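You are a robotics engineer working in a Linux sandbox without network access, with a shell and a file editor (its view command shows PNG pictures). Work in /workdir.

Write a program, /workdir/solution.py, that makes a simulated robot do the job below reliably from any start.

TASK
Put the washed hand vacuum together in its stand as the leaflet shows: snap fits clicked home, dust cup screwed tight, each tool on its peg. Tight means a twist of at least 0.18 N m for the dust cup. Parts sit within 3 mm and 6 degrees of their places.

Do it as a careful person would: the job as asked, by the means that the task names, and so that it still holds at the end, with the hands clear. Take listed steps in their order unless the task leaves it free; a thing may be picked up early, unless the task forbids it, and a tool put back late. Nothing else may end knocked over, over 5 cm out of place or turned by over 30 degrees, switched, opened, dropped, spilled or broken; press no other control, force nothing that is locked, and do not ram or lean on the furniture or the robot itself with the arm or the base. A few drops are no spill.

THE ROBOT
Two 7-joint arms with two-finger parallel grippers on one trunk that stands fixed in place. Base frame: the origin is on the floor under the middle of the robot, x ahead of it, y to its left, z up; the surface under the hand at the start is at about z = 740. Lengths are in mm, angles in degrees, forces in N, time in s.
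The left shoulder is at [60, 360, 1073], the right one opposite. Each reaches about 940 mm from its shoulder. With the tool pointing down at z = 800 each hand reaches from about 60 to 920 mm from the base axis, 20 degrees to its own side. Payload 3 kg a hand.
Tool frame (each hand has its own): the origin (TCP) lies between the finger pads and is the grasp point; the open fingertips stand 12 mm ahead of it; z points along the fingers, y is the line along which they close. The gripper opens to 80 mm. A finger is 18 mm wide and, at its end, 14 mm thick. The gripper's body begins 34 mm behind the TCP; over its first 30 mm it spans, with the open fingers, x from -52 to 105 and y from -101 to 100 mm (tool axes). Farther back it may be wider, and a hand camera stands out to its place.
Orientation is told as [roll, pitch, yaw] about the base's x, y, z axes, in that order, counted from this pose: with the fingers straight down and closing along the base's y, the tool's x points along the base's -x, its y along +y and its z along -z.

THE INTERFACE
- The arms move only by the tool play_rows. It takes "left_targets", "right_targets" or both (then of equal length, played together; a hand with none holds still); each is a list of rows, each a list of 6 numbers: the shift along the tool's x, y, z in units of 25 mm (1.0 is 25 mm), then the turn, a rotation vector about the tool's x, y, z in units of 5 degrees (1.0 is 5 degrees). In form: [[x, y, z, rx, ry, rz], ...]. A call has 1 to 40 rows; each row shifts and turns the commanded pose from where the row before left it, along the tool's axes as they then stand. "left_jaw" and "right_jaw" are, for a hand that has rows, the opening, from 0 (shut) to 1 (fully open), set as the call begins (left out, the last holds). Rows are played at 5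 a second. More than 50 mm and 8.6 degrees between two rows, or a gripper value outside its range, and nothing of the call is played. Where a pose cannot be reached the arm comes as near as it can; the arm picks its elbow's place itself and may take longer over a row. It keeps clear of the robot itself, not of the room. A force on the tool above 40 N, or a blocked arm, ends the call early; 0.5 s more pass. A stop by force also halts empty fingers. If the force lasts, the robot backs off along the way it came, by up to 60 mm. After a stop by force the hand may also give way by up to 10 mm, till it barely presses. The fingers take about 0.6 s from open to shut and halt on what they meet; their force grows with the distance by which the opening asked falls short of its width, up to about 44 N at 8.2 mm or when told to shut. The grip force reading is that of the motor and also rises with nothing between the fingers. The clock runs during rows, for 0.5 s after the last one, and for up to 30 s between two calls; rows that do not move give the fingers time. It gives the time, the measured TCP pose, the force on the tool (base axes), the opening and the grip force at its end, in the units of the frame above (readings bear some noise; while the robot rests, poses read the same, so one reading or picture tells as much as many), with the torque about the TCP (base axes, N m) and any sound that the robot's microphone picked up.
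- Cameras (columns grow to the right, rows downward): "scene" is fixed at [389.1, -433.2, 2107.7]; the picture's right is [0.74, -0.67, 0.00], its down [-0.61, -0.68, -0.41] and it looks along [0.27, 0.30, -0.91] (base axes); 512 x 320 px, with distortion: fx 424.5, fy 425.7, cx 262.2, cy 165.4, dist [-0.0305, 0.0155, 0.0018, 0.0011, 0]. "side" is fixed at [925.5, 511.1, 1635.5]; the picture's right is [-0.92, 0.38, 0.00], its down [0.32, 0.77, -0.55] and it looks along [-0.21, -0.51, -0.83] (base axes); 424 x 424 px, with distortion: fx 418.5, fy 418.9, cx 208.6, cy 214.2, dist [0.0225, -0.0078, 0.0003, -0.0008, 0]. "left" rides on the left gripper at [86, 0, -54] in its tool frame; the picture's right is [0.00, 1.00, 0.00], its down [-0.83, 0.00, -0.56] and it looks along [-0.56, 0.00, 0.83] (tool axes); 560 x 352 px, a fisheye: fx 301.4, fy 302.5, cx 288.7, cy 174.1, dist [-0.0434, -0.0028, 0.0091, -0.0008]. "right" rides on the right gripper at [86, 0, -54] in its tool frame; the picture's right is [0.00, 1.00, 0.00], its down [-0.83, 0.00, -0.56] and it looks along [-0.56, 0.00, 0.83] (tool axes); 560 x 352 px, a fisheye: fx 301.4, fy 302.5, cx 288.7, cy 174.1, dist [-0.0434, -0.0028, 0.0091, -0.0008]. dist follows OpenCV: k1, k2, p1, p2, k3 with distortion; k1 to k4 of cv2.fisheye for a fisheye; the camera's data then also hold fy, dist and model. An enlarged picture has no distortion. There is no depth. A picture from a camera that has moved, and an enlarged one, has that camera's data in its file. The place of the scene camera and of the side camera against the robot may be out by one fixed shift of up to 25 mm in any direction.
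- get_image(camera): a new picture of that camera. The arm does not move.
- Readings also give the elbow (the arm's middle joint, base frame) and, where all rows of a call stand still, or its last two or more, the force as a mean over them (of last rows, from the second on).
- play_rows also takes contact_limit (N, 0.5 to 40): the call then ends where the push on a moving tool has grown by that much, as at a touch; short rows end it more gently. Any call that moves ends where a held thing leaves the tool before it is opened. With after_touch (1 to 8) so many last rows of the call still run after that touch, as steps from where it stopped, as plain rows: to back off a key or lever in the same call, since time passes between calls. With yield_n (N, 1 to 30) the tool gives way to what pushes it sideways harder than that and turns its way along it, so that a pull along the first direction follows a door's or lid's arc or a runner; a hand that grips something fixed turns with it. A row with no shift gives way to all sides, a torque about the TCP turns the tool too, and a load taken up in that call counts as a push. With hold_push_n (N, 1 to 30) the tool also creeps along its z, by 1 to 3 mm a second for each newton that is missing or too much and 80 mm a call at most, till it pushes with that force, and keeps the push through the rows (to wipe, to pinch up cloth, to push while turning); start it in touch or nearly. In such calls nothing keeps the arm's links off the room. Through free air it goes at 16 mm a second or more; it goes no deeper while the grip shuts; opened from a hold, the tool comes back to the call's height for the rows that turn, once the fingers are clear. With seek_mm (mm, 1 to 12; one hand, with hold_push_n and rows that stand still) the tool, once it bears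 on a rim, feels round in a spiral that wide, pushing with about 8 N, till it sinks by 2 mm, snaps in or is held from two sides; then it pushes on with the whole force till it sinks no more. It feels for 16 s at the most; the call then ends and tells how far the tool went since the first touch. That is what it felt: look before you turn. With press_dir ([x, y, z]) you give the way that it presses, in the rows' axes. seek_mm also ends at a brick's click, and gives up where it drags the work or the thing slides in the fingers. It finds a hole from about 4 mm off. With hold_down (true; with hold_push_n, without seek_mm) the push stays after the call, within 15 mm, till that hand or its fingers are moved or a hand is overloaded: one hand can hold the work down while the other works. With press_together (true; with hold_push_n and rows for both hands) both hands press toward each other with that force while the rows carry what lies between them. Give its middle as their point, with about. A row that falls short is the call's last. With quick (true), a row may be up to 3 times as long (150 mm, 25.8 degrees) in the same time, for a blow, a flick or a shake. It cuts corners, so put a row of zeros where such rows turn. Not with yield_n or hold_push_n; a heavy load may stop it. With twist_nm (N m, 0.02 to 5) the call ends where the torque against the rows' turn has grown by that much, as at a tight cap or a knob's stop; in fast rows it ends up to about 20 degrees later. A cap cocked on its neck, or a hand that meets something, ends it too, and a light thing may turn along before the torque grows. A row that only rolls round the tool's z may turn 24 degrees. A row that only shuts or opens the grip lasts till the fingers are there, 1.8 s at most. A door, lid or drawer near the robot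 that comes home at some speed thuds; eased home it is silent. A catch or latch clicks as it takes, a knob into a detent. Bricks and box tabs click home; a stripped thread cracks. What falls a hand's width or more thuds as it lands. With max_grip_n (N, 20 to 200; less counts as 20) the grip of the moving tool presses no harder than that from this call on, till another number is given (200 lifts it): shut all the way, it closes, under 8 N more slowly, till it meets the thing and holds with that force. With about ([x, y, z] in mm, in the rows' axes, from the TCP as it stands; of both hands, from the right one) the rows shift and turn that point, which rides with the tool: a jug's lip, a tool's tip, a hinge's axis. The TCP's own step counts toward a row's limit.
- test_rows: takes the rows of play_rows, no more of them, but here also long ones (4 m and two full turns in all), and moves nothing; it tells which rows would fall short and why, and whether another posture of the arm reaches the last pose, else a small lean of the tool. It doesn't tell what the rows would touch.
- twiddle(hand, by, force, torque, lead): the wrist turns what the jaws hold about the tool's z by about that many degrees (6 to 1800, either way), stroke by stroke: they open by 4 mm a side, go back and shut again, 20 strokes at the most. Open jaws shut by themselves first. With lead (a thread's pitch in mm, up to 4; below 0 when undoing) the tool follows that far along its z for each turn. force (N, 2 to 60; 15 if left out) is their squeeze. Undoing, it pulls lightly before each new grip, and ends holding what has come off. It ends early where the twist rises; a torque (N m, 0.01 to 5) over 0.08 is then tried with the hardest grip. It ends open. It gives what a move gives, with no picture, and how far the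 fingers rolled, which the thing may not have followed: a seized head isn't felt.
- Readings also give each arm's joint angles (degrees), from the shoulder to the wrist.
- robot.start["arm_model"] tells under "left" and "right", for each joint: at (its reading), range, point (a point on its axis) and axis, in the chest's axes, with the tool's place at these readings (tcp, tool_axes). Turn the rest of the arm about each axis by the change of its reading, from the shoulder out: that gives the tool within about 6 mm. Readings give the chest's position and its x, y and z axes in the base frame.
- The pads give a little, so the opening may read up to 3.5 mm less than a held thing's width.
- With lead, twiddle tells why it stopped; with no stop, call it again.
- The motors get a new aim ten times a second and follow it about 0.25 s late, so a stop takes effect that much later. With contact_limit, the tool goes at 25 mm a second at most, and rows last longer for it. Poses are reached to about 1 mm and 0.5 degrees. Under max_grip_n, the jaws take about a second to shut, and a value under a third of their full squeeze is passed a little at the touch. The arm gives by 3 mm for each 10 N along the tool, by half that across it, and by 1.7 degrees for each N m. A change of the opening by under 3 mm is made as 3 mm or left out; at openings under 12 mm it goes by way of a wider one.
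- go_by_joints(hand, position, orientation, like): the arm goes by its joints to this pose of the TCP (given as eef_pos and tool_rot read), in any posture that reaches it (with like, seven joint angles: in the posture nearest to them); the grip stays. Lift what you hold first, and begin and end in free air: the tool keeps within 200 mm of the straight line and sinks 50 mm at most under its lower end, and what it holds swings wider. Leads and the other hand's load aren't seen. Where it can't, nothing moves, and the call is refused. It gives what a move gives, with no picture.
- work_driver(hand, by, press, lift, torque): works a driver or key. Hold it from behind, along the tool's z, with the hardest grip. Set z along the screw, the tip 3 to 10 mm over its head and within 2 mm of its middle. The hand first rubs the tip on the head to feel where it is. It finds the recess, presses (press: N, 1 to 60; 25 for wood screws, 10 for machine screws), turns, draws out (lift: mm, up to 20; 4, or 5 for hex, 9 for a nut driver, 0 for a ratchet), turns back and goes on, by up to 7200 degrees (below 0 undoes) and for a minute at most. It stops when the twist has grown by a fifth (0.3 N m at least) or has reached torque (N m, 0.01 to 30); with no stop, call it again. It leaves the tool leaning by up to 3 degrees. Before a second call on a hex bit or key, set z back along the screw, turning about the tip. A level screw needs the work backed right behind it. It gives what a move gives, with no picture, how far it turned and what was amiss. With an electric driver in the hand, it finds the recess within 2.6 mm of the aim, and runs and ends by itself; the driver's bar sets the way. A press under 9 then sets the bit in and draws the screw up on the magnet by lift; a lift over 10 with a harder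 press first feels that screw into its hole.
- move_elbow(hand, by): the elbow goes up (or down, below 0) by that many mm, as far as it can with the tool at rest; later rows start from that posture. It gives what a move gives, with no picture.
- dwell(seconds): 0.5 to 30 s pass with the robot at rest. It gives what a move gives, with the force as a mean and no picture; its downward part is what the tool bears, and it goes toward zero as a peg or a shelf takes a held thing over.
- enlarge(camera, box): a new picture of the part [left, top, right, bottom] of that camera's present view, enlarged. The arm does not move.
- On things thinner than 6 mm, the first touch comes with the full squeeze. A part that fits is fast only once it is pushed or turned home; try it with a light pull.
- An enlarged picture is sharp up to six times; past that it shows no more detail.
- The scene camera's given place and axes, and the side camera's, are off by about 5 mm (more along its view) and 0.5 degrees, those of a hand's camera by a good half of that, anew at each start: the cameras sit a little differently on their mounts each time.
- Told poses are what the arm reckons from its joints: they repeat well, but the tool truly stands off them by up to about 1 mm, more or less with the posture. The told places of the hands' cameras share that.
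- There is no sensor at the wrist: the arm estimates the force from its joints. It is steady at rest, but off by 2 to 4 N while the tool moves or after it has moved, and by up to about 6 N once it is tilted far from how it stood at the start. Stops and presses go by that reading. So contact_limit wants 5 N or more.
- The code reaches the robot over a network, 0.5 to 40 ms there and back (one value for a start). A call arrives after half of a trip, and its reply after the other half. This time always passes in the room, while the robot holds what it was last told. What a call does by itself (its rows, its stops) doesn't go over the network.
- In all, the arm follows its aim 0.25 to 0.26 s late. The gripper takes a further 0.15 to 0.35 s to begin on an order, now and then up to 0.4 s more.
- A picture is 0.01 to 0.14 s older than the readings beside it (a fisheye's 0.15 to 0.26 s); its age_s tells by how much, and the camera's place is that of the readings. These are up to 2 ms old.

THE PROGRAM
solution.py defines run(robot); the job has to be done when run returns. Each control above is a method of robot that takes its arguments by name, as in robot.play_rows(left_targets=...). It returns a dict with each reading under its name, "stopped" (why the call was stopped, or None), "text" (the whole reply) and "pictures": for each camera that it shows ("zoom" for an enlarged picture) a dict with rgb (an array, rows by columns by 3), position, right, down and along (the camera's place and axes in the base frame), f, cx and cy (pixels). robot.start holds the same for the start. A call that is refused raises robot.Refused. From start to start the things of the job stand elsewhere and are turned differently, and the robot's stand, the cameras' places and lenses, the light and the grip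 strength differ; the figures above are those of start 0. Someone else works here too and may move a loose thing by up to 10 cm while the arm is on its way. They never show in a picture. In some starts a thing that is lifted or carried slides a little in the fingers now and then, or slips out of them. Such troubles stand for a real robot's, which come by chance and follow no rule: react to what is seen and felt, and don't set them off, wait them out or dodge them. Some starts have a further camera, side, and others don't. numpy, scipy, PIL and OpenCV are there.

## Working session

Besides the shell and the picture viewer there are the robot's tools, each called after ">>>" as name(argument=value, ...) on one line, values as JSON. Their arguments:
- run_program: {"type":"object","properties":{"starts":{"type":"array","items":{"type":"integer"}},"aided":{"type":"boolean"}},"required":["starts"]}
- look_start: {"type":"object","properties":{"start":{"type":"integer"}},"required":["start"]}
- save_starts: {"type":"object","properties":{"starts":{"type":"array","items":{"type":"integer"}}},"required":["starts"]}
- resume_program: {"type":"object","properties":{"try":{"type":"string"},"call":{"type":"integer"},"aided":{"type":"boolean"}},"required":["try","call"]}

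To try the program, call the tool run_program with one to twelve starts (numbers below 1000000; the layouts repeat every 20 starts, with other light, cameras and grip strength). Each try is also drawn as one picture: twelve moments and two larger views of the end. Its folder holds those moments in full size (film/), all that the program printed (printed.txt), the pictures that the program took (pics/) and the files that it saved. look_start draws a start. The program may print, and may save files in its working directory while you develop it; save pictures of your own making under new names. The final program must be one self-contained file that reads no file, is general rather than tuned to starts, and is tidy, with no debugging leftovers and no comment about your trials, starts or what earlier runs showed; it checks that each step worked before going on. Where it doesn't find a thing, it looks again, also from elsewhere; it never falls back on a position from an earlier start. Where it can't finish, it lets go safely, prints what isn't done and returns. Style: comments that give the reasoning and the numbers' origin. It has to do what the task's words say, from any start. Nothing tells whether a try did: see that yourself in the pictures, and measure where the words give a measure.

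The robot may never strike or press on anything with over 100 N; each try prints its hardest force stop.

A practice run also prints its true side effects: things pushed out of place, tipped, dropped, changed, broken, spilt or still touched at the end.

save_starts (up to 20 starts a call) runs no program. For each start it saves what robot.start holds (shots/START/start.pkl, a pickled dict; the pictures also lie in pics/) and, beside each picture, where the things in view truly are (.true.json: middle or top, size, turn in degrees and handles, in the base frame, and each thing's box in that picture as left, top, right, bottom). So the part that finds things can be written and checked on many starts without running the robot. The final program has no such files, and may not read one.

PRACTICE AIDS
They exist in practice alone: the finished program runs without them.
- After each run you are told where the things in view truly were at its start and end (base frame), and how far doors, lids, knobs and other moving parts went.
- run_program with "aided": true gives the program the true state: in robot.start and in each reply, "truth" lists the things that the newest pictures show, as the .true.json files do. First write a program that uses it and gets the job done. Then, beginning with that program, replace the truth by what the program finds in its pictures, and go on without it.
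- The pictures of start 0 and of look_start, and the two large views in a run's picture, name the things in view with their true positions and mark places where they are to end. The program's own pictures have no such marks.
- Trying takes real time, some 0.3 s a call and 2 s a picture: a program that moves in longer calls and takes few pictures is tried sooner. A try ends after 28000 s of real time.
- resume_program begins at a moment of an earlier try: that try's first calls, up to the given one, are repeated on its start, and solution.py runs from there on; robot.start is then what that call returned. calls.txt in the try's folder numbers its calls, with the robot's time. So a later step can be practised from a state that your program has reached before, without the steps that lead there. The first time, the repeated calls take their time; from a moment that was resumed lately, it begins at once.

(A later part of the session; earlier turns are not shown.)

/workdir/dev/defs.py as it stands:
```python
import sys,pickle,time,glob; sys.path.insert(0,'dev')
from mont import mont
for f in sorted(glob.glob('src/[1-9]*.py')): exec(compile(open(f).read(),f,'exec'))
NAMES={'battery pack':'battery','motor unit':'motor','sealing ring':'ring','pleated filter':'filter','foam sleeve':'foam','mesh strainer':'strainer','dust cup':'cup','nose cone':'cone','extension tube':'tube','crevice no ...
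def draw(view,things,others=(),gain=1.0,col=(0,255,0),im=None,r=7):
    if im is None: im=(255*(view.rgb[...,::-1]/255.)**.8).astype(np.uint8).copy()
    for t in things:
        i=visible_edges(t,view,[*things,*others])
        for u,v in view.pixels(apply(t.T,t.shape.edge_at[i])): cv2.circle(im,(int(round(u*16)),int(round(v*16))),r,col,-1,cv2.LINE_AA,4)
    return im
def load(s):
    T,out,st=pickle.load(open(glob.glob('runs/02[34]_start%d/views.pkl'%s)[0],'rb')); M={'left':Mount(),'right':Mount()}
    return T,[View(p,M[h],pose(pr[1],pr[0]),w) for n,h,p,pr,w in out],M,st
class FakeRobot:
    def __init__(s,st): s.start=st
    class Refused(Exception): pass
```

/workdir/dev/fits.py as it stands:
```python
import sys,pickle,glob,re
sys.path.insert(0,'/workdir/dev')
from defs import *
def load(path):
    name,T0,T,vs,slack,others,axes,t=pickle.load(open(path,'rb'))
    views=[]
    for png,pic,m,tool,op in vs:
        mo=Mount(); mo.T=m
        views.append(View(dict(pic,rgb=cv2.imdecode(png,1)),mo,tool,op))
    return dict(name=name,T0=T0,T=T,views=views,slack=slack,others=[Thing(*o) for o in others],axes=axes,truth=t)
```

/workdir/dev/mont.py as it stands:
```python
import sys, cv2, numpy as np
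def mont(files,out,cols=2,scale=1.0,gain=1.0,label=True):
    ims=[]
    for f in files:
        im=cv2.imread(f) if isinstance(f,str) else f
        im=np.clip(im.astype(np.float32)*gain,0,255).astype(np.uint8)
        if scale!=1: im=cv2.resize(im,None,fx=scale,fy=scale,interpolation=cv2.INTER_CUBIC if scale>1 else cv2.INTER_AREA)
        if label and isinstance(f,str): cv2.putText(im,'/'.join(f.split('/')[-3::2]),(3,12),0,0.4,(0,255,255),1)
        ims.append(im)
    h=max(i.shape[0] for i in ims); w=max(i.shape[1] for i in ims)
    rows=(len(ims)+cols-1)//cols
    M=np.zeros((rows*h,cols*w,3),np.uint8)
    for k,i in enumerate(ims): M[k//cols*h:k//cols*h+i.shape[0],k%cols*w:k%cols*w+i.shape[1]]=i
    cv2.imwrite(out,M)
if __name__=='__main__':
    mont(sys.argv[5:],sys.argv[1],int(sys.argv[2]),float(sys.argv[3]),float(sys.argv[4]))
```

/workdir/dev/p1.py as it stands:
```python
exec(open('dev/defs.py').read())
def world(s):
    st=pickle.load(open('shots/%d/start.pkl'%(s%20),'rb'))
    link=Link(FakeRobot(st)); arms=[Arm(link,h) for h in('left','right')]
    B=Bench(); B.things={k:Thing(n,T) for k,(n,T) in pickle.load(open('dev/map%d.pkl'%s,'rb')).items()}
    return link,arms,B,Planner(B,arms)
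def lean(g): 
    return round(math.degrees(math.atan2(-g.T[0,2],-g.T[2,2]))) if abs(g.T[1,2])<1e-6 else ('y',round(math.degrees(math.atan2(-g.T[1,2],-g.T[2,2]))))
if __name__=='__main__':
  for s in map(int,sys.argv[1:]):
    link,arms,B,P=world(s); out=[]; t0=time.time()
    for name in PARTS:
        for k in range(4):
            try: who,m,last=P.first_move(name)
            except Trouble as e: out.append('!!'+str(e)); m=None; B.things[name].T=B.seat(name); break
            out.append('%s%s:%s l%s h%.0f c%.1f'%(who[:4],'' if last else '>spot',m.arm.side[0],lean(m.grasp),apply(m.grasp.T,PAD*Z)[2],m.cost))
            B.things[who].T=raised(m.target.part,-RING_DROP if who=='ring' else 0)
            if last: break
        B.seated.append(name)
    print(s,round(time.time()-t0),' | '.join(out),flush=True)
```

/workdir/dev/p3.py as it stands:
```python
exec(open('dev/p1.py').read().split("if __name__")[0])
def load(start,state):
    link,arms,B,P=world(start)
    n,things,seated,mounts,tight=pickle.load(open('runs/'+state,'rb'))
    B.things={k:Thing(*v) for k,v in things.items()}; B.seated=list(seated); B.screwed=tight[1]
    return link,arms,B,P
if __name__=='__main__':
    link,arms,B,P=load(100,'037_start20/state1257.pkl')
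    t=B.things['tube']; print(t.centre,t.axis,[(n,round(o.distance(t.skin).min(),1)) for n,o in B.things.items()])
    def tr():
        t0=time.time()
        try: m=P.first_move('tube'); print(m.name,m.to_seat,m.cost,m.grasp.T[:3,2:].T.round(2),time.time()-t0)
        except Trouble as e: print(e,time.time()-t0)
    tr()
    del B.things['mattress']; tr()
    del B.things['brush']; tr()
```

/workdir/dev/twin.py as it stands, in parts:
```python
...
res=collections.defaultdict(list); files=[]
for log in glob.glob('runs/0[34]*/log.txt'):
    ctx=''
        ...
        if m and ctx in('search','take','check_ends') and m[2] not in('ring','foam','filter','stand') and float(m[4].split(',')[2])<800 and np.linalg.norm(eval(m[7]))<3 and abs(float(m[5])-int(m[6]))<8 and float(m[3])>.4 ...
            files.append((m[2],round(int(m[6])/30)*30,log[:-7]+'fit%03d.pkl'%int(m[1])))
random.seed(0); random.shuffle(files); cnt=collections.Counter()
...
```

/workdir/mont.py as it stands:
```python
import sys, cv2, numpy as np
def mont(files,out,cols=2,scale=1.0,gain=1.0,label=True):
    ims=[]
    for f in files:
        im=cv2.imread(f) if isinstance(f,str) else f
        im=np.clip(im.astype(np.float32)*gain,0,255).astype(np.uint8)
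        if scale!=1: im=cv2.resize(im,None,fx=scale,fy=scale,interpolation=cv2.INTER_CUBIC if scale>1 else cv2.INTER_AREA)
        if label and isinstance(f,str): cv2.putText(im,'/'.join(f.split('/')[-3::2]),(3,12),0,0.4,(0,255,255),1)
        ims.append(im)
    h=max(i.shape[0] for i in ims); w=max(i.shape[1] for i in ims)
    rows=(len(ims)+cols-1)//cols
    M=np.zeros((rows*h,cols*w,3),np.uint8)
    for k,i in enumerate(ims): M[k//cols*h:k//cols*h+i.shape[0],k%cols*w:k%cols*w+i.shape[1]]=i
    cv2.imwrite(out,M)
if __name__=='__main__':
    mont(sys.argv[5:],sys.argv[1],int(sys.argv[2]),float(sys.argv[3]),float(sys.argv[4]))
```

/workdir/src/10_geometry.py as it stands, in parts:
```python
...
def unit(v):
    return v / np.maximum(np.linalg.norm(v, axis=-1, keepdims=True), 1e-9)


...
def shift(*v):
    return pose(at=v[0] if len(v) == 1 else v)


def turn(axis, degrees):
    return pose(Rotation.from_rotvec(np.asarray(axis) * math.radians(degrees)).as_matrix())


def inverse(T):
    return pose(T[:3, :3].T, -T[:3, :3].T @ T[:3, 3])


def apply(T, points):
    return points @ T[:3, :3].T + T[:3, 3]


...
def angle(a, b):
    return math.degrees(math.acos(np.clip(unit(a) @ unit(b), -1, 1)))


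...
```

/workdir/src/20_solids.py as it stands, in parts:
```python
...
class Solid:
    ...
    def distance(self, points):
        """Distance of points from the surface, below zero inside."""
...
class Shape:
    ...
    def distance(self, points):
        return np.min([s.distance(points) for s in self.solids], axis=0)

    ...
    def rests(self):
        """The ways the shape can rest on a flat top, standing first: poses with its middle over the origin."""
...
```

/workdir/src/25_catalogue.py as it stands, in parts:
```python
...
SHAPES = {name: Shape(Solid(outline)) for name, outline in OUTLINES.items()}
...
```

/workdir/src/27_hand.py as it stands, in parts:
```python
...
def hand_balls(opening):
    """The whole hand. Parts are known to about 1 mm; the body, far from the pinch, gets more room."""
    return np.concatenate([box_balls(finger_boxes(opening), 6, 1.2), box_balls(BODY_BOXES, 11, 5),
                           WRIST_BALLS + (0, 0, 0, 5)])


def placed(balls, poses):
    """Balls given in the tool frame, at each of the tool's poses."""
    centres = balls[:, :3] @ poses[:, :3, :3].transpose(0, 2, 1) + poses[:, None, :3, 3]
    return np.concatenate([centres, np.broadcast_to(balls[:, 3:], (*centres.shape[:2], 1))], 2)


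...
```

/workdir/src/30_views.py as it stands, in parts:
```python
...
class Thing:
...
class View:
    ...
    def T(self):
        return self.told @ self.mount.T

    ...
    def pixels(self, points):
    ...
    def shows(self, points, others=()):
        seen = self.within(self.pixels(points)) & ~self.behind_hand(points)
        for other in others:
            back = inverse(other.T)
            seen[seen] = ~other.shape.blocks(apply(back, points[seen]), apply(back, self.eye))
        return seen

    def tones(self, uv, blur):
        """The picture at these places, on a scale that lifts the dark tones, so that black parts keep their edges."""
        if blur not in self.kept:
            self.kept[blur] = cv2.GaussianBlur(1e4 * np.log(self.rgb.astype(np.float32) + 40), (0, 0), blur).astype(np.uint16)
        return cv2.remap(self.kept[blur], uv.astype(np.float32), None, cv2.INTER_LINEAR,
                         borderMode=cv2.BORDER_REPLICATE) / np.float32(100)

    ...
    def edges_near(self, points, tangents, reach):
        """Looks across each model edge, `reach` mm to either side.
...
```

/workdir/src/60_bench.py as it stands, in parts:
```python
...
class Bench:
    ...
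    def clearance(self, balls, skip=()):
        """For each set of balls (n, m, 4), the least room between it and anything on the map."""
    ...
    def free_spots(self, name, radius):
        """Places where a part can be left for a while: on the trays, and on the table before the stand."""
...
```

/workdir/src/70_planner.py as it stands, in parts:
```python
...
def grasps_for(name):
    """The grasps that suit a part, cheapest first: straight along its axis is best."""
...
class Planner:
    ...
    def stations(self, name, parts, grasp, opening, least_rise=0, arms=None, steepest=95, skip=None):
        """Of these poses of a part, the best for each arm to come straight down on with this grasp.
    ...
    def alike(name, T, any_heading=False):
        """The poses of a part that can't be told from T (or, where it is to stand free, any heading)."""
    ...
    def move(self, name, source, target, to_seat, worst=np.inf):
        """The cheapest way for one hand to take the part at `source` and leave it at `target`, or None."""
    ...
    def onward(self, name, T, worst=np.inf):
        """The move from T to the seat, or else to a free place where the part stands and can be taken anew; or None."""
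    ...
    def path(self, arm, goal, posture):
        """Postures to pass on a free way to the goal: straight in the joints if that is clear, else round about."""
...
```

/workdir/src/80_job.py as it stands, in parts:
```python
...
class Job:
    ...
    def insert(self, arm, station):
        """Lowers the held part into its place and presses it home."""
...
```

>>> run_program(starts=[412,433,454,461,483,505,529,557], aided=true)

```text
start 412: the program ran to its end; ended at 1570 s after 951 calls; force stops 0; side effects: none; picture: runs/042_start412/film.png
truly, at the start (base frame, mm): battery pack middle [745.0, 299.0, 780.0], turned -87.0 degrees; sealing ring middle [653.0, 270.0, 760.0], turned -90.0 degrees; foam sleeve middle [543.0, 378.0, 764.0], turned -30.0 degrees; mesh strainer middle [579.0, 315.0, 768.0], turned -141.0 degrees; extension tube middle [697.0, -277.0, 796.0], turned -121.0 degrees; crevice nozzle middle [586.0, -283.0, 788.0], turned -120.0 degrees; dusting brush middle [502.0, -99.0, 766.0], turned 111.0 degrees; mattress nozzle middle [593.0, -352.0, 775.0], turned 175.0 degrees; motor unit middle [723.0, 371.0, 771.0], turned -108.0 degrees; pleated filter middle [706.0, 261.0, 759.0], turned -35.0 degrees; dust cup middle [748.0, -221.0, 782.0], turned -90.0 degrees; nose cone middle [763.0, -308.0, 765.0], turned 8.0 degrees; vacuum parts tray middle [653.0, 320.0, 751.0], turned -90.0 degrees; vacuum stand middle [678.0, 20.0, 763.0], turned -90.0 degrees; nozzle tray middle [662.0, -270.0, 745.0], turned -90.0 degrees
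truly, at the end (base frame, mm): battery pack middle [678.0, 115.0, 794.0], turned -90.0 degrees; sealing ring middle [679.0, 114.0, 876.0], turned -109.0 degrees; foam sleeve middle [679.0, 114.0, 906.0], turned -76.0 degrees; mesh strainer middle [679.0, 114.0, 911.0], turned -174.0 degrees; extension tube middle [678.0, 45.0, 810.0], turned -166.0 degrees; crevice nozzle middle [678.0, 0.0, 802.0], turned -91.0 degrees; dusting brush middle [678.0, -45.0, 786.0], turned 141.0 degrees; mattress nozzle middle [678.0, -90.0, 789.0], turned -90.0 degrees; motor unit middle [678.0, 115.0, 859.0], turned 64.0 degrees; dust cup middle [678.0, 115.0, 914.0], turned -84.0 degrees; nose cone middle [678.0, 115.0, 960.0], turned 34.0 degrees; vacuum parts tray middle [653.0, 320.0, 751.0], turned -90.0 degrees; nozzle tray middle [662.0, -270.0, 745.0], turned -90.0 degrees
the filter slipped out of the fingers
the foam slipped out of the fingers
the strainer slipped out of the fingers
the mattress slipped out of the fingers
the tube slipped out of the fingers
The vacuum is put together.

start 433: the program ran to its end; ended at 1695 s after 978 calls; force stops 0; side effects: none; picture: runs/042_start433/film.png
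truly, at the start (base frame, mm): battery pack middle [615.0, 385.0, 780.0], turned -27.0 degrees; sealing ring middle [684.0, 247.0, 760.0], turned -106.0 degrees; foam sleeve middle [795.0, 253.0, 764.0], turned -27.0 degrees; mesh strainer middle [622.0, 288.0, 768.0], turned 153.0 degrees; extension tube middle [727.0, -218.0, 796.0], turned -8.0 degrees; crevice nozzle middle [742.0, -342.0, 788.0], turned -110.0 degrees; dusting brush middle [655.0, -287.0, 772.0], turned -73.0 degrees; mattress nozzle middle [620.0, -233.0, 775.0], turned -97.0 degrees; motor unit middle [702.0, 345.0, 770.0], turned -49.0 degrees; pleated filter middle [778.0, 186.0, 758.0], turned -177.0 degrees; dust cup middle [836.0, -281.0, 770.0], turned 162.0 degrees; nose cone middle [682.0, -361.0, 765.0], turned -96.0 degrees; vacuum parts tray middle [697.0, 295.0, 751.0], turned -106.0 degrees; vacuum stand middle [728.0, -30.0, 763.0], turned -90.0 degrees; nozzle tray middle [730.0, -310.0, 745.0], turned -90.0 degrees
truly, at the end (base frame, mm): battery pack middle [729.0, 65.0, 794.0], turned -62.0 degrees; sealing ring middle [728.0, 65.0, 876.0], turned -141.0 degrees; foam sleeve middle [728.0, 64.0, 906.0], turned -49.0 degrees; mesh strainer middle [728.0, 64.0, 911.0], turned 133.0 degrees; extension tube middle [728.0, -5.0, 810.0], turned -54.0 degrees; crevice nozzle middle [728.0, -50.0, 802.0], turned -90.0 degrees; dusting brush middle [728.0, -95.0, 786.0], turned -148.0 degrees; mattress nozzle middle [728.0, -140.0, 789.0], turned -90.0 degrees; motor unit middle [729.0, 65.0, 859.0], turned 159.0 degrees; pleated filter middle [729.0, 65.0, 908.0], turned 96.0 degrees; dust cup middle [729.0, 65.0, 914.0], turned -100.0 degrees; nose cone middle [729.0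, 65.0, 960.0], turned -68.0 degrees; vacuum parts tray middle [697.0, 295.0, 751.0], turned -106.0 degrees
the motor isn't where it was
the ring slipped out of the fingers
the filter isn't where it was
the brush slipped out of the fingers
the tube slipped out of the fingers
The vacuum is put together.

start 454: the program ran to its end; ended at 1880 s after 1132 calls; force stops 0; side effects: none; picture: runs/042_start454/film.png
truly, at the start (base frame, mm): battery pack middle [848.0, 340.0, 780.0], turned -113.0 degrees; sealing ring middle [748.0, 266.0, 760.0], turned -98.0 degrees; foam sleeve middle [679.0, 377.0, 764.0], turned -98.0 degrees; mesh strainer middle [664.0, 278.0, 768.0], turned -98.0 degrees; extension tube middle [641.0, -256.0, 796.0], turned -69.0 degrees; crevice nozzle middle [651.0, -326.0, 788.0], turned -13.0 degrees; dusting brush middle [709.0, -306.0, 772.0], turned -37.0 degrees; mattress nozzle middle [753.0, -218.0, 775.0], turned -99.0 degrees; motor unit middle [763.0, 365.0, 787.0], turned -98.0 degrees; pleated filter middle [659.0, 333.0, 758.0], turned 71.0 degrees; dust cup middle [837.0, -231.0, 782.0], turned -99.0 degrees; nose cone middle [658.0, -173.0, 765.0], turned 163.0 degrees; nozzle tray middle [746.0, -268.0, 745.0], turned -99.0 degrees; vacuum stand middle [778.0, 20.0, 763.0], turned -90.0 degrees; vacuum parts tray middle [756.0, 315.0, 751.0], turned -98.0 degrees
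truly, at the end (base frame, mm): battery pack middle [778.0, 115.0, 794.0], turned -130.0 degrees; sealing ring middle [778.0, 115.0, 876.0], turned -101.0 degrees; foam sleeve middle [778.0, 115.0, 906.0], turned -117.0 degrees; mesh strainer middle [778.0, 115.0, 911.0], turned -100.0 degrees; extension tube middle [778.0, 46.0, 810.0], turned 73.0 degrees; crevice nozzle middle [778.0, 0.0, 802.0], turned -90.0 degrees; dusting brush middle [778.0, -45.0, 786.0], turned -142.0 degrees; mattress nozzle middle [778.0, -90.0, 789.0], turned 90.0 degrees; motor unit middle [778.0, 115.0, 859.0], turned 150.0 degrees; pleated filter middle [778.0, 115.0, 908.0], turned 126.0 degrees; dust cup middle [778.0, 115.0, 914.0], turned -16.0 degrees; nose cone middle [778.0, 115.0, 960.0], turned -167.0 degrees
the motor isn't where it was
the motor slipped out of the fingers
the filter doesn't go in
the mattress slipped out of the fingers
the crevice slipped out of the fingers
the tube slipped out of the fingers
The vacuum is put together.

start 461: the program ran to its end; ended at 1438 s after 837 calls; force stops 0; side effects: none; picture: runs/042_start461/film.png
truly, at the start (base frame, mm): battery pack middle [729.0, 269.0, 780.0], turned 9.0 degrees; sealing ring middle [633.0, 156.0, 760.0], turned -94.0 degrees; foam sleeve middle [550.0, 277.0, 764.0], turned 79.0 degrees; mesh strainer middle [528.0, 221.0, 768.0], turned 22.0 degrees; extension tube middle [645.0, -529.0, 796.0], turned 168.0 degrees; crevice nozzle middle [562.0, -393.0, 788.0], turned -64.0 degrees; dusting brush middle [624.0, -472.0, 772.0], turned -64.0 degrees; mattress nozzle middle [649.0, -379.0, 775.0], turned 37.0 degrees; motor unit middle [640.0, 255.0, 787.0],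 turned -94.0 degrees; pleated filter middle [749.0, 193.0, 758.0], turned -119.0 degrees; dust cup middle [716.0, -371.0, 770.0], turned -38.0 degrees; nose cone middle [752.0, -510.0, 765.0], turned 92.0 degrees; vacuum stand middle [678.0, -130.0, 763.0], turned -90.0 degrees; vacuum parts tray middle [637.0, 205.0, 751.0], turned -94.0 degrees; nozzle tray middle [666.0, -441.0, 745.0], turned -84.0 degrees; vacuum leaflet middle [941.0, -151.0, 873.0], turned -94.0 degrees
truly, at the end (base frame, mm): battery pack middle [678.0, -35.0, 794.0], turned -14.0 degrees; sealing ring middle [678.0, -35.0, 876.0], turned -103.0 degrees; foam sleeve middle [678.0, -35.0, 906.0], turned 10.0 degrees; mesh strainer middle [678.0, -35.0, 911.0], turned -16.0 degrees; extension tube middle [678.0, -105.0, 810.0], turned 138.0 degrees; crevice nozzle middle [678.0, -150.0, 802.0], turned 90.0 degrees; dusting brush middle [678.0, -195.0, 786.0], turned -79.0 degrees; mattress nozzle middle [678.0, -240.0, 789.0], turned -90.0 degrees; motor unit middle [678.0, -35.0, 859.0], turned -117.0 degrees; pleated filter middle [678.0, -35.0, 908.0], turned 81.0 degrees; dust cup middle [678.0, -35.0, 914.0], turned -89.0 degrees; nose cone middle [678.0, -35.0, 960.0], turned 136.0 degrees; nozzle tray middle [666.0, -441.0, 745.0], turned -84.0 degrees; vacuum parts tray middle [637.0, 206.0, 751.0], turned -94.0 degrees
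the filter slipped out of the fingers
the cup slipped out of the fingers
the mattress slipped out of the fingers
the tube slipped out of the fingers
The vacuum is put together.

start 483: the program ran to its end; ended at 1589 s after 905 calls; force stops 0; side effects: none; picture: runs/042_start483/film.png
truly, at the start (base frame, mm): battery pack middle [839.0, 331.0, 780.0], turned -95.0 degrees; sealing ring middle [746.0, 239.0, 760.0], turned -95.0 degrees; foam sleeve middle [656.0, 354.0, 764.0], turned 43.0 degrees; mesh strainer middle [652.0, 284.0, 768.0], turned 47.0 degrees; extension tube middle [778.0, -355.0, 796.0], turned -86.0 degrees; crevice nozzle middle [686.0, -297.0, 788.0], turned -77.0 degrees; dusting brush middle [690.0, -428.0, 772.0], turned -114.0 degrees; mattress nozzle middle [797.0, -285.0, 775.0], turned -79.0 degrees; motor unit middle [736.0, 356.0, 770.0], turned -178.0 degrees; pleated filter middle [801.0, 222.0, 758.0], turned 27.0 degrees; dust cup middle [875.0, -298.0, 782.0], turned -91.0 degrees; nose cone middle [873.0, -398.0, 765.0], turned -91.0 degrees; vacuum stand middle [778.0, -30.0, 763.0], turned -90.0 degrees; nozzle tray middle [789.0, -346.0, 745.0], turned -91.0 degrees; vacuum parts tray middle [750.0, 288.0, 751.0], turned -95.0 degrees
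truly, at the end (base frame, mm): battery pack middle [778.0, 65.0, 794.0], turned -169.0 degrees; sealing ring middle [778.0, 65.0, 876.0], turned -147.0 degrees; foam sleeve middle [778.0, 65.0, 906.0], turned -39.0 degrees; mesh strainer middle [778.0, 64.0, 911.0], turned 9.0 degrees; extension tube middle [778.0, -4.0, 810.0], turned 4.0 degrees; crevice nozzle middle [778.0, -50.0, 802.0], turned 90.0 degrees; dusting brush middle [778.0, -95.0, 786.0], turned -54.0 degrees; mattress nozzle middle [778.0, -140.0, 789.0], turned -90.0 degrees; motor unit middle [778.0, 65.0, 859.0], turned 106.0 degrees; pleated filter middle [778.0, 65.0, 908.0], turned 138.0 degrees; dust cup middle [778.0, 65.0, 914.0], turned -91.0 degrees; nose cone middle [778.0, 65.0, 960.0], turned -61.0 degrees
the battery slipped out of the fingers
the ring isn't in the fingers as it should be
the tube slipped out of the fingers
The vacuum is put together.

start 505: the program ran to its end; ended at 1623 s after 992 calls; force stops 0; side effects: none; picture: runs/042_start505/film.png
truly, at the start (base frame, mm): battery pack middle [812.0, 320.0, 780.0], turned -122.0 degrees; sealing ring middle [717.0, 221.0, 760.0], turned -89.0 degrees; foam sleeve middle [653.0, 335.0, 764.0], turned -4.0 degrees; mesh strainer middle [609.0, 207.0, 768.0], turned -56.0 degrees; extension tube middle [694.0, -436.0, 796.0], turned 168.0 degrees; crevice nozzle middle [601.0, -368.0, 788.0], turned -43.0 degrees; dusting brush middle [619.0, -428.0, 772.0], turned -176.0 degrees; mattress nozzle middle [720.0, -377.0, 775.0], turned 64.0 degrees; motor unit middle [716.0, 321.0, 787.0], turned -89.0 degrees; pleated filter middle [830.0, 200.0, 758.0], turned 62.0 degrees; dust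 cup middle [801.0, -328.0, 782.0], turned -89.0 degrees; nose cone middle [821.0, -441.0, 765.0], turned 17.0 degrees; vacuum stand middle [728.0, -80.0, 763.0], turned -90.0 degrees; nozzle tray middle [717.0, -379.0, 745.0], turned -89.0 degrees; vacuum parts tray middle [717.0, 271.0, 751.0], turned -89.0 degrees; vacuum leaflet middle [987.0, -84.0, 873.0], turned -85.0 degrees
truly, at the end (base frame, mm): battery pack middle [728.0, 15.0, 794.0], turned -156.0 degrees; sealing ring middle [728.0, 15.0, 876.0], turned -107.0 degrees; foam sleeve middle [729.0, 15.0, 906.0], turned 118.0 degrees; mesh strainer middle [729.0, 15.0, 911.0], turned -111.0 degrees; extension tube middle [728.0, -54.0, 810.0], turned -87.0 degrees; crevice nozzle middle [728.0, -100.0, 802.0], turned 90.0 degrees; dusting brush middle [728.0, -145.0, 786.0], turned -70.0 degrees; mattress nozzle middle [728.0, -190.0, 789.0], turned 90.0 degrees; motor unit middle [728.0, 15.0, 859.0], turned -122.0 degrees; pleated filter middle [728.0, 15.0, 908.0], turned 78.0 degrees; dust cup middle [728.0, 15.0, 914.0], turned -67.0 degrees; nose cone middle [728.0, 15.0, 960.0], turned 33.0 degrees; nozzle tray middle [717.0, -379.0, 745.0], turned -89.0 degrees
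the motor slipped out of the fingers
the foam isn't in the fingers as it should be
the strainer slipped out of the fingers
the cup slipped out of the fingers
the cone slipped out of the fingers
the crevice slipped out of the fingers
The vacuum is put together.

start 529: the program ran to its end; ended at 954 s after 544 calls; force stops 0; side effects: none; picture: runs/042_start529/film.png
truly, at the start (base frame, mm): battery pack middle [753.0, 224.0, 780.0], turned -95.0 degrees; sealing ring middle [660.0, 132.0, 760.0], turned -95.0 degrees; foam sleeve middle [580.0, 255.0, 764.0], turned 1.0 degrees; mesh strainer middle [741.0, 94.0, 768.0], turned -128.0 degrees; extension tube middle [630.0, -443.0, 796.0], turned -173.0 degrees; crevice nozzle middle [605.0, -345.0, 788.0], turned -176.0 degrees; dusting brush middle [576.0, -460.0, 772.0], turned 41.0 degrees; mattress nozzle middle [679.0, -407.0, 775.0], turned -30.0 degrees; motor unit middle [669.0, 232.0, 787.0], turned -95.0 degrees; pleated filter middle [740.0, 171.0, 758.0], turned -101.0 degrees; dust cup middle [746.0, -368.0, 782.0], turned -87.0 degrees; nose cone middle [767.0, -435.0, 765.0], turned -81.0 degrees; vacuum stand middle [678.0, -130.0, 763.0], turned -90.0 degrees; vacuum parts tray middle [664.0, 182.0, 751.0], turned -95.0 degrees; nozzle tray middle [664.0, -423.0, 745.0], turned -87.0 degrees; vacuum leaflet middle [939.0, -117.0, 873.0], turned -90.0 degrees
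truly, at the end (base frame, mm): battery pack middle [675.0, -47.0, 806.0], turned -86.0 degrees; sealing ring middle [660.0, 132.0, 760.0], turned -95.0 degrees; foam sleeve middle [580.0, 255.0, 764.0], turned 1.0 degrees; mesh strainer middle [741.0, 94.0, 768.0], turned -128.0 degrees; extension tube middle [630.0, -443.0, 796.0], turned -173.0 degrees; crevice nozzle middle [605.0, -345.0, 788.0], turned -176.0 degrees; dusting brush middle [576.0, -460.0, 772.0], turned 41.0 degrees; mattress nozzle middle [679.0, -407.0, 775.0], turned -30.0 degrees; motor unit middle [669.0, 232.0, 787.0], turned -95.0 degrees; pleated filter middle [743.0, 170.0, 758.0], turned -14.0 degrees; dust cup middle [746.0, -368.0, 782.0], turned -87.0 degrees; nose cone middle [767.0, -435.0, 765.0], turned -81.0 degrees; nozzle tray middle [664.0, -423.0, 745.0], turned -87.0 degrees
the battery slipped out of the fingers
the battery isn't to be seen
the battery isn't to be seen
the battery isn't to be seen
Not done: the battery isn't in its place; the motor isn't in its place; the ring isn't in its place; the filter isn't in its place; the foam isn't in its place; the strainer isn't in its place; the cup isn't in its place; the cone isn't in its place; the mattress isn't in its place; the brush isn't in its place; the crevice isn't in its place; the tube isn't in its place; the cup isn't screwed tight

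start 557: the program ran to its end; ended at 1754 s after 1009 calls; force stops 0; side effects: none; picture: runs/042_start557/film.png
truly, at the start (base frame, mm): battery pack middle [745.0, 303.0, 780.0], turned -152.0 degrees; sealing ring middle [676.0, 173.0, 760.0], turned -86.0 degrees; foam sleeve middle [572.0, 253.0, 764.0], turned -74.0 degrees; mesh strainer middle [573.0, 150.0, 768.0], turned -50.0 degrees; extension tube middle [629.0, -390.0, 796.0], turned -35.0 degrees; crevice nozzle middle [594.0, -331.0, 788.0], turned -157.0 degrees; dusting brush middle [681.0, -471.0, 772.0], turned -155.0 degrees; mattress nozzle middle [551.0, -419.0, 775.0], turned -121.0 degrees; motor unit middle [647.0, 260.0, 770.0], turned -118.0 degrees; pleated filter middle [752.0, 230.0, 758.0], turned 179.0 degrees; dust cup middle [738.0, -330.0, 782.0], turned -90.0 degrees; nose cone middle [714.0, -407.0, 765.0], turned -99.0 degrees; vacuum parts tray middle [673.0, 223.0, 751.0], turned -86.0 degrees; vacuum stand middle [678.0, -80.0, 763.0], turned -90.0 degrees; nozzle tray middle [653.0, -380.0, 745.0], turned -90.0 degrees; vacuum leaflet middle [953.0, -77.0, 873.0], turned -91.0 degrees
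truly, at the end (base frame, mm): battery pack middle [678.0, 15.0, 794.0], turned 170.0 degrees; sealing ring middle [678.0, 15.0, 876.0], turned -111.0 degrees; foam sleeve middle [679.0, 14.0, 906.0], turned -98.0 degrees; mesh strainer middle [679.0, 15.0, 911.0], turned 36.0 degrees; extension tube middle [629.0, -390.0, 796.0], turned -35.0 degrees; crevice nozzle middle [594.0, -331.0, 788.0], turned -157.0 degrees; dusting brush middle [681.0, -471.0, 772.0], turned -155.0 degrees; mattress nozzle middle [500.0, -492.0, 755.0], turned 6.0 degrees; motor unit middle [678.0, 15.0, 859.0], turned 23.0 degrees; pleated filter middle [678.0, 15.0, 908.0], turned 42.0 degrees; dust cup middle [678.0, 15.0, 914.0], turned -75.0 degrees; nose cone middle [678.0, 15.0, 960.0], turned -100.0 degrees; nozzle tray middle [653.0, -380.0, 745.0], turned -90.0 degrees
the battery slipped out of the fingers
the motor slipped out of the fingers
the filter slipped out of the fingers
the strainer slipped out of the fingers
the mattress slipped out of the fingers
no hand can get at the mattress
no hand can get at the mattress
no hand can get at the mattress
Not done: the mattress isn't in its place; the brush isn't in its place; the crevice isn't in its place; the tube isn't in its place
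```

```bash
cd /workdir; ./ev.sh 042_start529 | sed -n 3,22p | cut -c1-260; echo; ./ev.sh 042_start557 | tail -14 | cut -c1-260; echo; n=$(grep -n "filter doesn't go in" runs/042_start454/log.txt | head -1| cut -d: -f1); ./ev.sh 042_start454 $((n-135)) $((n+150)) | cut -c1-240; ls runs/042_start557 | grep state | tail -2; python dev/stats.py 042 | cut -c1-330
```

```text
93 >> install battery
94 >> take battery cost 0.0 rise 130 130 grasp [0.0,0.0,52.0,0.0,0.0,-1.0]
  f9 batt 0.77 e1; f10 batt 0.75 e1; f11 batt 0.73 e1; f12 batt 0.84 e1
108 >> insert left
113 ## CHAOS drop battery [684.1,-23.3,941.7]
114 !! TROUBLE in insert the battery slipped out of the fingers
115 !! TROUBLE in install the battery slipped out of the fingers
123 >> survey
  f13 batt 0.28 e16; f14 batt 0.35 e20 @[683,-45,788]/113 T[675,-47,806]/44; f15 batt 0.31 e15
172 >> secure battery
  f16 batt 0.14 e18; f17 batt 0.12 e13; f18 batt 0.09 e19; f19 batt 0.15 e17; f20 batt 0.18 e12; f21 batt 0.21 e17; f22 batt 0.26 e16; f23 batt 0.25 e16; f24 batt 0.28 e15
262 >> install battery
263 !! TROUBLE in install the battery isn't to be seen
270 >> survey
  f25 batt 0.34 e16 @[672,-56,794]/180 T[675,-47,806]/44; f26 batt 0.32 e15; f27 batt 0.21 e15
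319 >> secure battery
  f28 batt 0.13 e18; f29 batt 0.11 e12; f30 batt 0.14 e16; f31 batt 0.14 e17; f32 batt 0.15 e12; f33 batt 0.19 e17; f34 batt 0.28 e17; f35 batt 0.30 e15; f36 batt 0.25 e16
412 >> install battery
413 !! TROUBLE in install the battery isn't to be seen
421 >> survey

1055 >> install mattress
1056 >> check_ends mattress
  f157 matt 0.75 e2; f158 matt 0.14 e44; f159 matt 0.75 e2
1065 !! TROUBLE in install no hand can get at the mattress
1073 >> survey
1131 >> install mattress
1132 >> check_ends mattress
  f160 matt 0.71 e1; f161 matt 0.09 e46; f162 matt 0.71 e1
1140 !! TROUBLE in install no hand can get at the mattress
1148 >> survey
1206 >> install mattress
1207 >> check_ends mattress
  f163 matt 0.71 e2; f164 matt 0.09 e45; f165 matt 0.71 e2
1215 !! TROUBLE in install no hand can get at the mattress

  f50 ring 0.90 e1
386 >> secure ring left
  f51 ring 0.87 e1; f52 ring 0.55 e3 @[780,117,874]/18 T[778,115,876]/0
389 >> install filter
390 >> check_ends filter
  f53 filt 0.70 e2; f54 filt 0.73 e1; f55 filt 0.73 e1
397 >> take filter cost 3.4 rise 130 48 grasp [6.0,0.0,24.0,-1.0,0.0,-0.0]
  f56 filt 0.69 e1; f57 filt 0.71 e2; f58 filt 0.63 e1; f59 filt 0.70 e5 @[661,328,890]/86 T[662,332,888]/90
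410 >> insert left
  f60 filt 0.59 e6 @[778,167,956]/2 T[778,164,951]/176; f61 moto 0.94 e1; f62 filt 0.60 e5 @[778,115,925]/2 T[778,114,921]/178; f63 filt 0.60 e5 @[778,115,928]/3 T[778,113,923]/180; f64 filt 0.58 e5 @[778,116,926]/0 T[778,115,922]/177
  f65 filt 0.57 e4 @[779,115,926]/0 T[779,114,922]/177; f66 filt 0.56 e5 @[778,116,927]/0 T[778,115,922]/176; f67 filt 0.57 e5 @[779,116,927]/0 T[779,114,922]/177; f68 filt 0.57 e5 @[779,115,927]/2 T[779,114,922]/179
  f69 filt 0.57 e5 @[778,116,926]/0 T[778,115,921]/177; f70 moto 0.61 e2; f71 filt 0.56 e5 @[779,117,926]/2 T[779,116,922]/179; f72 moto 0.61 e2; f73 filt 0.56 e5 @[777,118,925]/0 T[777,117,920]/177; f74 moto 0.57 e2
  f75 filt 0.56 e4 @[779,118,926]/2 T[779,117,922]/180; f76 moto 0.57 e2
518 !! TROUBLE in insert the filter doesn't go in
519 !! TROUBLE in install the filter doesn't go in
523 >> put_down left
  f77 filt 0.73 e5 @[661,330,889]/87 T[663,335,888]/91
537 >> survey
595 >> install filter
596 >> check_ends filter
  f78 filt 0.70 e1; f79 filt 0.74 e1; f80 filt 0.74 e1
606 >> take filter cost 2.7 rise 130 48 grasp [-5.64,0.0,26.05,0.94,0.0,-0.34]
  f81 filt 0.77 e1; f82 filt 0.74 e1; f83 filt 0.61 e1; f84 filt 0.78 e1
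619 >> insert left
  f85 filt 0.73 e1; f86 moto 0.68 e2; f87 filt 0.77 e1; f88 moto 0.81 e2
642 >> secure filter left
  f89 filt 0.73 e1; f90 filt 0.48 e4 @[779,112,910]/5 T[778,116,908]/0
645 >> install foam
646 >> take foam cost 0.1 rise 130 72 grasp [0.0,0.0,36.0,0.0,0.0,-1.0]
  f91 foam 0.85 e1; f92 foam 0.92 e1; f93 foam 0.83 e1; f94 foam 0.89 e0
661 >> insert left
  f95 foam 0.89 e1; f96 filt 0.62 e1
state0938.pkl
state0998.pkl
042_start412 {'snap': 3, 'thud': 5} ['put_down:mattress'] | low: secure/motor#35 0.32, check_ends/tube#187 0.33, secure/mattress#204 0.34
042_start433 {'snap': 3, 'thud': 1} ['put_down:filter'] | low: secure/battery#23 0.39, check_ends/filter#72 0.43
042_start454 {'thud': 4, 'snap': 3} ['filter:insert looks 5', 'put_down:filter', 'put_down:mattress'] | low: secure/battery#19 0.38, secure/cone#145 0.41, check_ends/crevice#187 0.15, secure/tube#213 0.00
042_start461 {'snap': 3, 'thud': 2} [] | low: search/cup#6 0.49, secure/ring#41 0.53, check_ends/filter#42 0.46, check_ends/filter#43 0.31, secure/foam#72 0.61, check_ends/cup#88 0.46, check_ends/cup#90 0.46, check_ends/mattress#130 0.13, secure/cone#184 0.33
042_start483 {'thud': 2, 'snap': 3} ['put_down:filter', 'put_down:battery'] | low: secure/battery#51 0.32, take/ring#75 0.60, check_ends/tube#191 0.30
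042_start505 {'snap': 3, 'thud': 4} [] | low: secure/battery#20 0.39, check_ends/motor#26 0.41, check_ends/cup#109 0.31, check_ends/crevice#173 0.20, insert/stand#180 0.35, secure/mattress#199 0.49, secure/mattress#200 0.40, secure/mattress#201 0.36
042_start529 {'thud': 1} [] | low: 
042_start557 {'thud': 2, 'snap': 3} [] | low: check_ends/filter#66 0.48
```

```bash
cd /workdir && R=runs/042_start454; python dev/mont.py v/a.png 3 0.8 1.0 $R/fit053.jpg $R/fit055.jpg $R/fit080.jpg $R/fit057.jpg runs/042_start529/fit013.jpg runs/042_start557/fit159.jpg; cat > /tmp/t.py <<'E'
exec(open('dev/p3.py').read().split("\nif __name__")[0])
link,arms,B,P=load(117,'042_start557/state0998.pkl')
t=B.things['mattress']; print(t.T.round(2),t.foot,[(n,round(float(o.distance(t.skin).min()),1)) for n,o in B.things.items() if o.distance(t.skin).min()<150])
for g in grasps_for('mattress'):
    s=P.stations('mattress',P.alike('mattress',t.T),g,g.width+10,48,steepest=72)
    tools=P.alike('mattress',t.T)@g.T
    if tools[:,2,2].min()<-.9: print(g.T[:3,2:].T.round(1).tolist(),round(g.width),B.clearance(placed(hand_balls(round(g.width+10)),tools),('mattress',)).round(1),[(a.side,round(x.cost,1)) for a,x in s.items()])
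E
export OMP_NUM_THREADS=1 OPENBLAS_NUM_THREADS=1; python /tmp/t.py
```

```text
[[ 2.9000e-01  1.1000e-01 -9.5000e-01  5.2821e+02]
 [ 3.0000e-02 -9.9000e-01 -1.1000e-01 -4.8950e+02]
 [-9.6000e-01  1.0000e-02 -2.9000e-01  7.6450e+02]
 [ 0.0000e+00  0.0000e+00  0.0000e+00  1.0000e+00]] 740.8651613899061 [('first tray', 0.8), ('crevice', 141.5), ('brush', 127.4), ('tube', 114.5), ('mattress', -0.2)]
[[0.8, 0.0, 0.6], [-4.6, 0.0, 52.1]] 55 [  -4.  -169.9] []
[[-0.8, 0.0, 0.6], [4.6, 0.0, 52.1]] 55 [-169.9   -2.2] []
[[0.9, 0.0, 0.5], [-5.2, 0.0, 53.0]] 55 [  -1.  -200.1] []
[[-0.9, 0.0, 0.5], [5.2, 0.0, 53.0]] 55 [-200.1   -1. ] []
[[0.9, 0.0, 0.3], [-5.6, 0.0, 53.9]] 55 [   0.4 -225.8] [('right', np.float64(2.5))]
[[-0.9, 0.0, 0.3], [5.6, 0.0, 53.9]] 55 [-225.8    0.4] [('right', np.float64(1.9))]
[[0.8, 0.0, 0.6], [-4.6, 0.0, 8.1]] 25 [   0.6 -157.3] [('right', np.float64(2.3))]
[[-0.8, 0.0, 0.6], [4.6, 0.0, 8.1]] 25 [-157.3    0.6] [('right', np.float64(1.8))]
[[0.9, 0.0, 0.5], [-5.2, 0.0, 9.0]] 25 [   1.8 -187.5] [('right', np.float64(1.8))]
[[-0.9, 0.0, 0.5], [5.2, 0.0, 9.0]] 25 [-187.5    1.8] [('right', np.float64(1.3))]
[[1.0, 0.0, 0.2], [-5.9, 0.0, 55.0]] 55 [-1.00e-01 -2.46e+02] []
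[[-1.0, 0.0, 0.2], [5.9, 0.0, 55.0]] 55 [-2.46e+02 -1.00e-01] []
[[0.9, 0.0, 0.3], [-5.6, 0.0, 9.9]] 25 [   3.  -213.1] [('right', np.float64(1.4))]
[[-0.9, 0.0, 0.3], [5.6, 0.0, 9.9]] 25 [-213.1    3. ] [('right', np.float64(0.8))]
[[1.0, 0.0, -0.0], [-6.0, 0.0, 56.0]] 55 [  -1.5 -260.3] []
[[-1.0, 0.0, -0.0], [6.0, 0.0, 56.0]] 55 [-260.3   -1.5] []
[[1.0, 0.0, 0.2], [-5.9, 0.0, 11.0]] 25 [   4.  -233.4] [('right', np.float64(1.2))]
[[-1.0, 0.0, 0.2], [5.9, 0.0, 11.0]] 25 [-233.4    4. ] [('right', np.float64(0.6))]
[[1.0, 0.0, -0.0], [-6.0, 0.0, 12.0]] 25 [   4.7 -247.6] []
[[-1.0, 0.0, -0.0], [6.0, 0.0, 12.0]] 25 [-247.6    4.7] [('right', np.float64(0.5))]
[[0.8, 0.0, 0.6], [-10.6, 0.0, 51.1]] 55 [   2.  -175.4] [('right', np.float64(1.7))]
[[-0.8, 0.0, 0.6], [10.6, 0.0, 51.1]] 55 [-175.4    3.8] [('right', np.float64(0.6))]
[[0.9, 0.0, 0.5], [-11.2, 0.0, 52.0]] 55 [   5.  -205.6] [('right', np.float64(0.9))]
[[-0.9, 0.0, 0.5], [11.2, 0.0, 52.0]] 55 [-205.6    5. ] [('right', np.float64(0.3))]
[[0.9, 0.0, 0.3], [-11.6, 0.0, 52.9]] 55 [   6.4 -231.2] [('right', np.float64(0.8))]
[[-0.9, 0.0, 0.3], [11.6, 0.0, 52.9]] 55 [-231.2    6.4] [('right', np.float64(0.1))]
[[1.0, 0.0, 0.2], [-11.9, 0.0, 54.0]] 55 [   5.9 -251.5] []
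[[-1.0, 0.0, 0.2], [11.9, 0.0, 54.0]] 55 [-251.5    5.9] [('right', np.float64(0.3))]
[[-1.0, 0.0, 0.0], [6.0, 0.0, 29.0]] 58 [-252.5   -4.6] []
[[-1.0, 0.0, 0.0], [6.0, 0.0, 29.0]] 58 [-252.5   -4.6] []
[[1.0, 0.0, -0.0], [-12.0, 0.0, 55.0]] 55 [   4.6 -265.7] []
[[-1.0, 0.0, -0.0], [12.0, 0.0, 55.0]] 55 [-265.7    4.6] []
```

View /workdir/v/a.png

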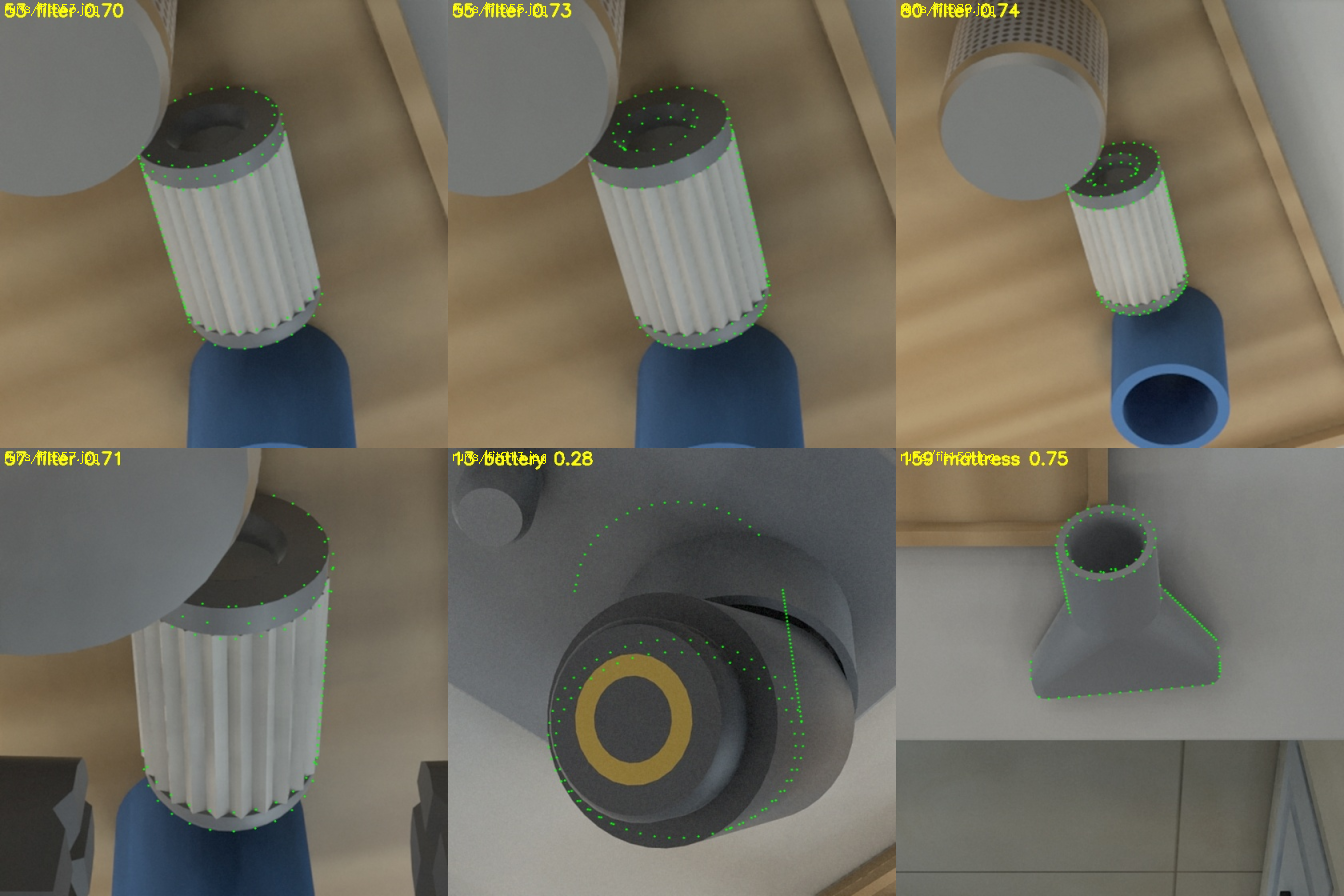

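```bash
cd /workdir && cat > dev/ends.py <<'E'
import sys; sys.path.insert(0,'dev')
from fits import *
out=[]
for log in sorted(glob.glob('runs/0[34]*/log.txt')):
    ctx=''; last=None
    for l in open(log):
        if l.startswith('>>'):
            if last: out.append(last)
            ctx=l.split()[1]; last=None
        m=re.match(r'   fit (\d+) filter share (\S+)',l)
        if m and ctx=='check_ends' and float(m[2])>.45: last=log[:-7]+'fit%03d.pkl'%int(m[1])
rows=[]
for f in out:
    d=load(f); t=Thing('filter',d['T']); view=d['views'][0]
    foot=apply(inverse(t.T),view.eye)[2]<20; z=0 if foot else 40
    rim=np.array([(math.cos(a),math.sin(a),0) for a in np.arange(48)*np.pi/24])
    _,offset,strength=view.edges_near(apply(t.T,7*rim+(0,0,z)),np.cross(Z,rim)@t.T[:3,:3].T,1.5)
    old=np.max(strength*(np.abs(offset)<1.5),1).mean()
    disc=np.concatenate([r*rim for r in np.arange(2,9.1,1)]); pts=apply(t.T,disc+(0,0,z)); s=view.shows(pts,d['others'])
    x,y,_=disc[s].T; tone=view.tones(view.pixels(pts[s])[None],2.0)[0].mean(1)
    A=np.c_[x*0+1,x,y]; res=tone-A@np.linalg.lstsq(A,tone,rcond=None)[0]
    rows.append((np.median(np.abs(res)),old,s.mean(),abs(unit(view.eye-t.centre)@t.axis),f[5:]))
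for r in sorted(rows): print('%.2f/%.2f'%r[:2],end='  ' if r[2]>.9 else '(%.1f)  '%r[2])
E
export OMP_NUM_THREADS=1 OPENBLAS_NUM_THREADS=1; python dev/ends.py; cat > /tmp/t.py <<'E'
exec(open('dev/p3.py').read().split("\nif __name__")[0])
link,arms,B,P=load(117,'042_start557/state0998.pkl')
print(); print(np.round(B.free_spots('mattress',SHAPES['mattress'].bound)[:8]).tolist())
E
python /tmp/t.py
```

```text
0.26/0.04  0.29/0.04  0.31/0.09  0.32/0.04  0.35/0.05  0.37/0.03  0.42/0.07  0.44/0.09  0.47/0.17  0.47/0.05  0.48/0.09  0.49/0.15  0.53/0.15  0.54/0.11  0.56/0.14  0.59/0.05  0.59/0.07  0.60/0.06  0.64/0.05  0.68/0.16  0.72/0.22  2.87/0.37  4.08/0.46  5.06/0.55  5.20/0.53  5.99/0.67  6.19/0.61  6.20/0.58  6.30/0.55  6.49/0.60  6.53/0.60  6.62/0.56  6.75/0.71  6.78/0.68  6.85/0.50  6.99/0.69  7.14/0.77  7.39/0.61  7.55/0.62  7.60/0.64  7.98/0.66  8.04/0.71  9.70/0.74  10.01/0.75  10.26/0.73  10.42/0.65  10.56/0.70  10.57/0.67  10.74/0.68  10.80/0.65  10.87/0.71  11.13/0.69  11.15/0.66  11.20/0.66  11.51/0.74  11.99/0.79  12.26/0.67  12.29/0.71  
[[683.0, -320.0, 746.0], [738.0, -320.0, 746.0], [738.0, -380.0, 746.0], [588.0, 217.0, 746.0], [757.0, 228.0, 746.0], [638.0, 281.0, 746.0], [698.0, 285.0, 746.0], [584.0, 277.0, 746.0]]
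```

```bash
cd /workdir && cat > /tmp/t.py <<'E'
exec(open('dev/p3.py').read().split("\nif __name__")[0])
link,arms,B,P=load(117,'042_start557/state0998.pkl')
name='mattress'; shape=SHAPES[name]; T=B.things[name].T; print(shape.bound,shape.radius,[round(angle(r[:3,2],Z)) for r in shape.rests()])
st=B.things['stand']; print([round(float(st.distance(np.array([553.,y,754])))) for y in(-80,-150,-210)])
print(np.round(B.free_spots(name,shape.radius)[:6]).tolist())
sides = sorted((rest for rest in shape.rests() if abs(rest[2, 2]) < 0.7), key=lambda rest: apply(rest, shape.middle)[2])
for spot in [*B.free_spots(name,shape.bound)[:4],np.array([553,-150,740.])]:
    u=P.move(name,T,shift(spot),False); print(spot.round(),'up',u and round(u.cost,1),end=' ')
    for d in range(0,360,45):
        halt=shift(spot)@turn(Z,d)@sides[0]; m=P.move(name,T,halt,False); o=m and P.onward(name,halt)
        print(m and round(m.cost,1),o and round(o.cost,1),end=' | ')
    print()
E
export OMP_NUM_THREADS=1 OPENBLAS_NUM_THREADS=1; time python /tmp/t.py
```

```text
40.00058412600423 27.55757141457149 [0, 98, 180, 74]
[58, 58, 58]
[[553.0, -80.0, 740.0], [553.0, -150.0, 740.0], [554.0, -10.0, 740.0], [553.0, -210.0, 740.0], [683.0, -320.0, 746.0], [738.0, -320.0, 746.0]]
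[ 683. -320.  746.] up None 3.5 None | 3.7 None | 4.4 None | None None | 3.3 None | 3.3 None | 3.3 None | 5.8 None | 
[ 738. -320.  746.] up None 3.0 None | 3.3 None | 2.7 None | 2.7 None | 2.6 None | 2.7 None | 2.7 None | 2.8 None | 
[ 738. -380.  746.] up None 3.5 None | 3.3 None | 5.8 None | 3.4 None | 2.9 None | 2.7 None | 3.3 None | 4.1 None | 
[588. 217. 746.] up 5.2 2.9 7.7 | 3.0 None | 3.3 None | 2.8 None | 3.0 4.4 | 3.0 None | 3.0 None | 2.9 None | 
[ 553. -150.  740.] up None 2.7 None | 2.9 None | 2.6 7.0 | 2.5 4.3 | 2.5 4.5 | 2.4 4.5 | 2.5 None | 2.6 None | 
real	2m13.742s
user	2m13.139s
sys	0m0.064s
```

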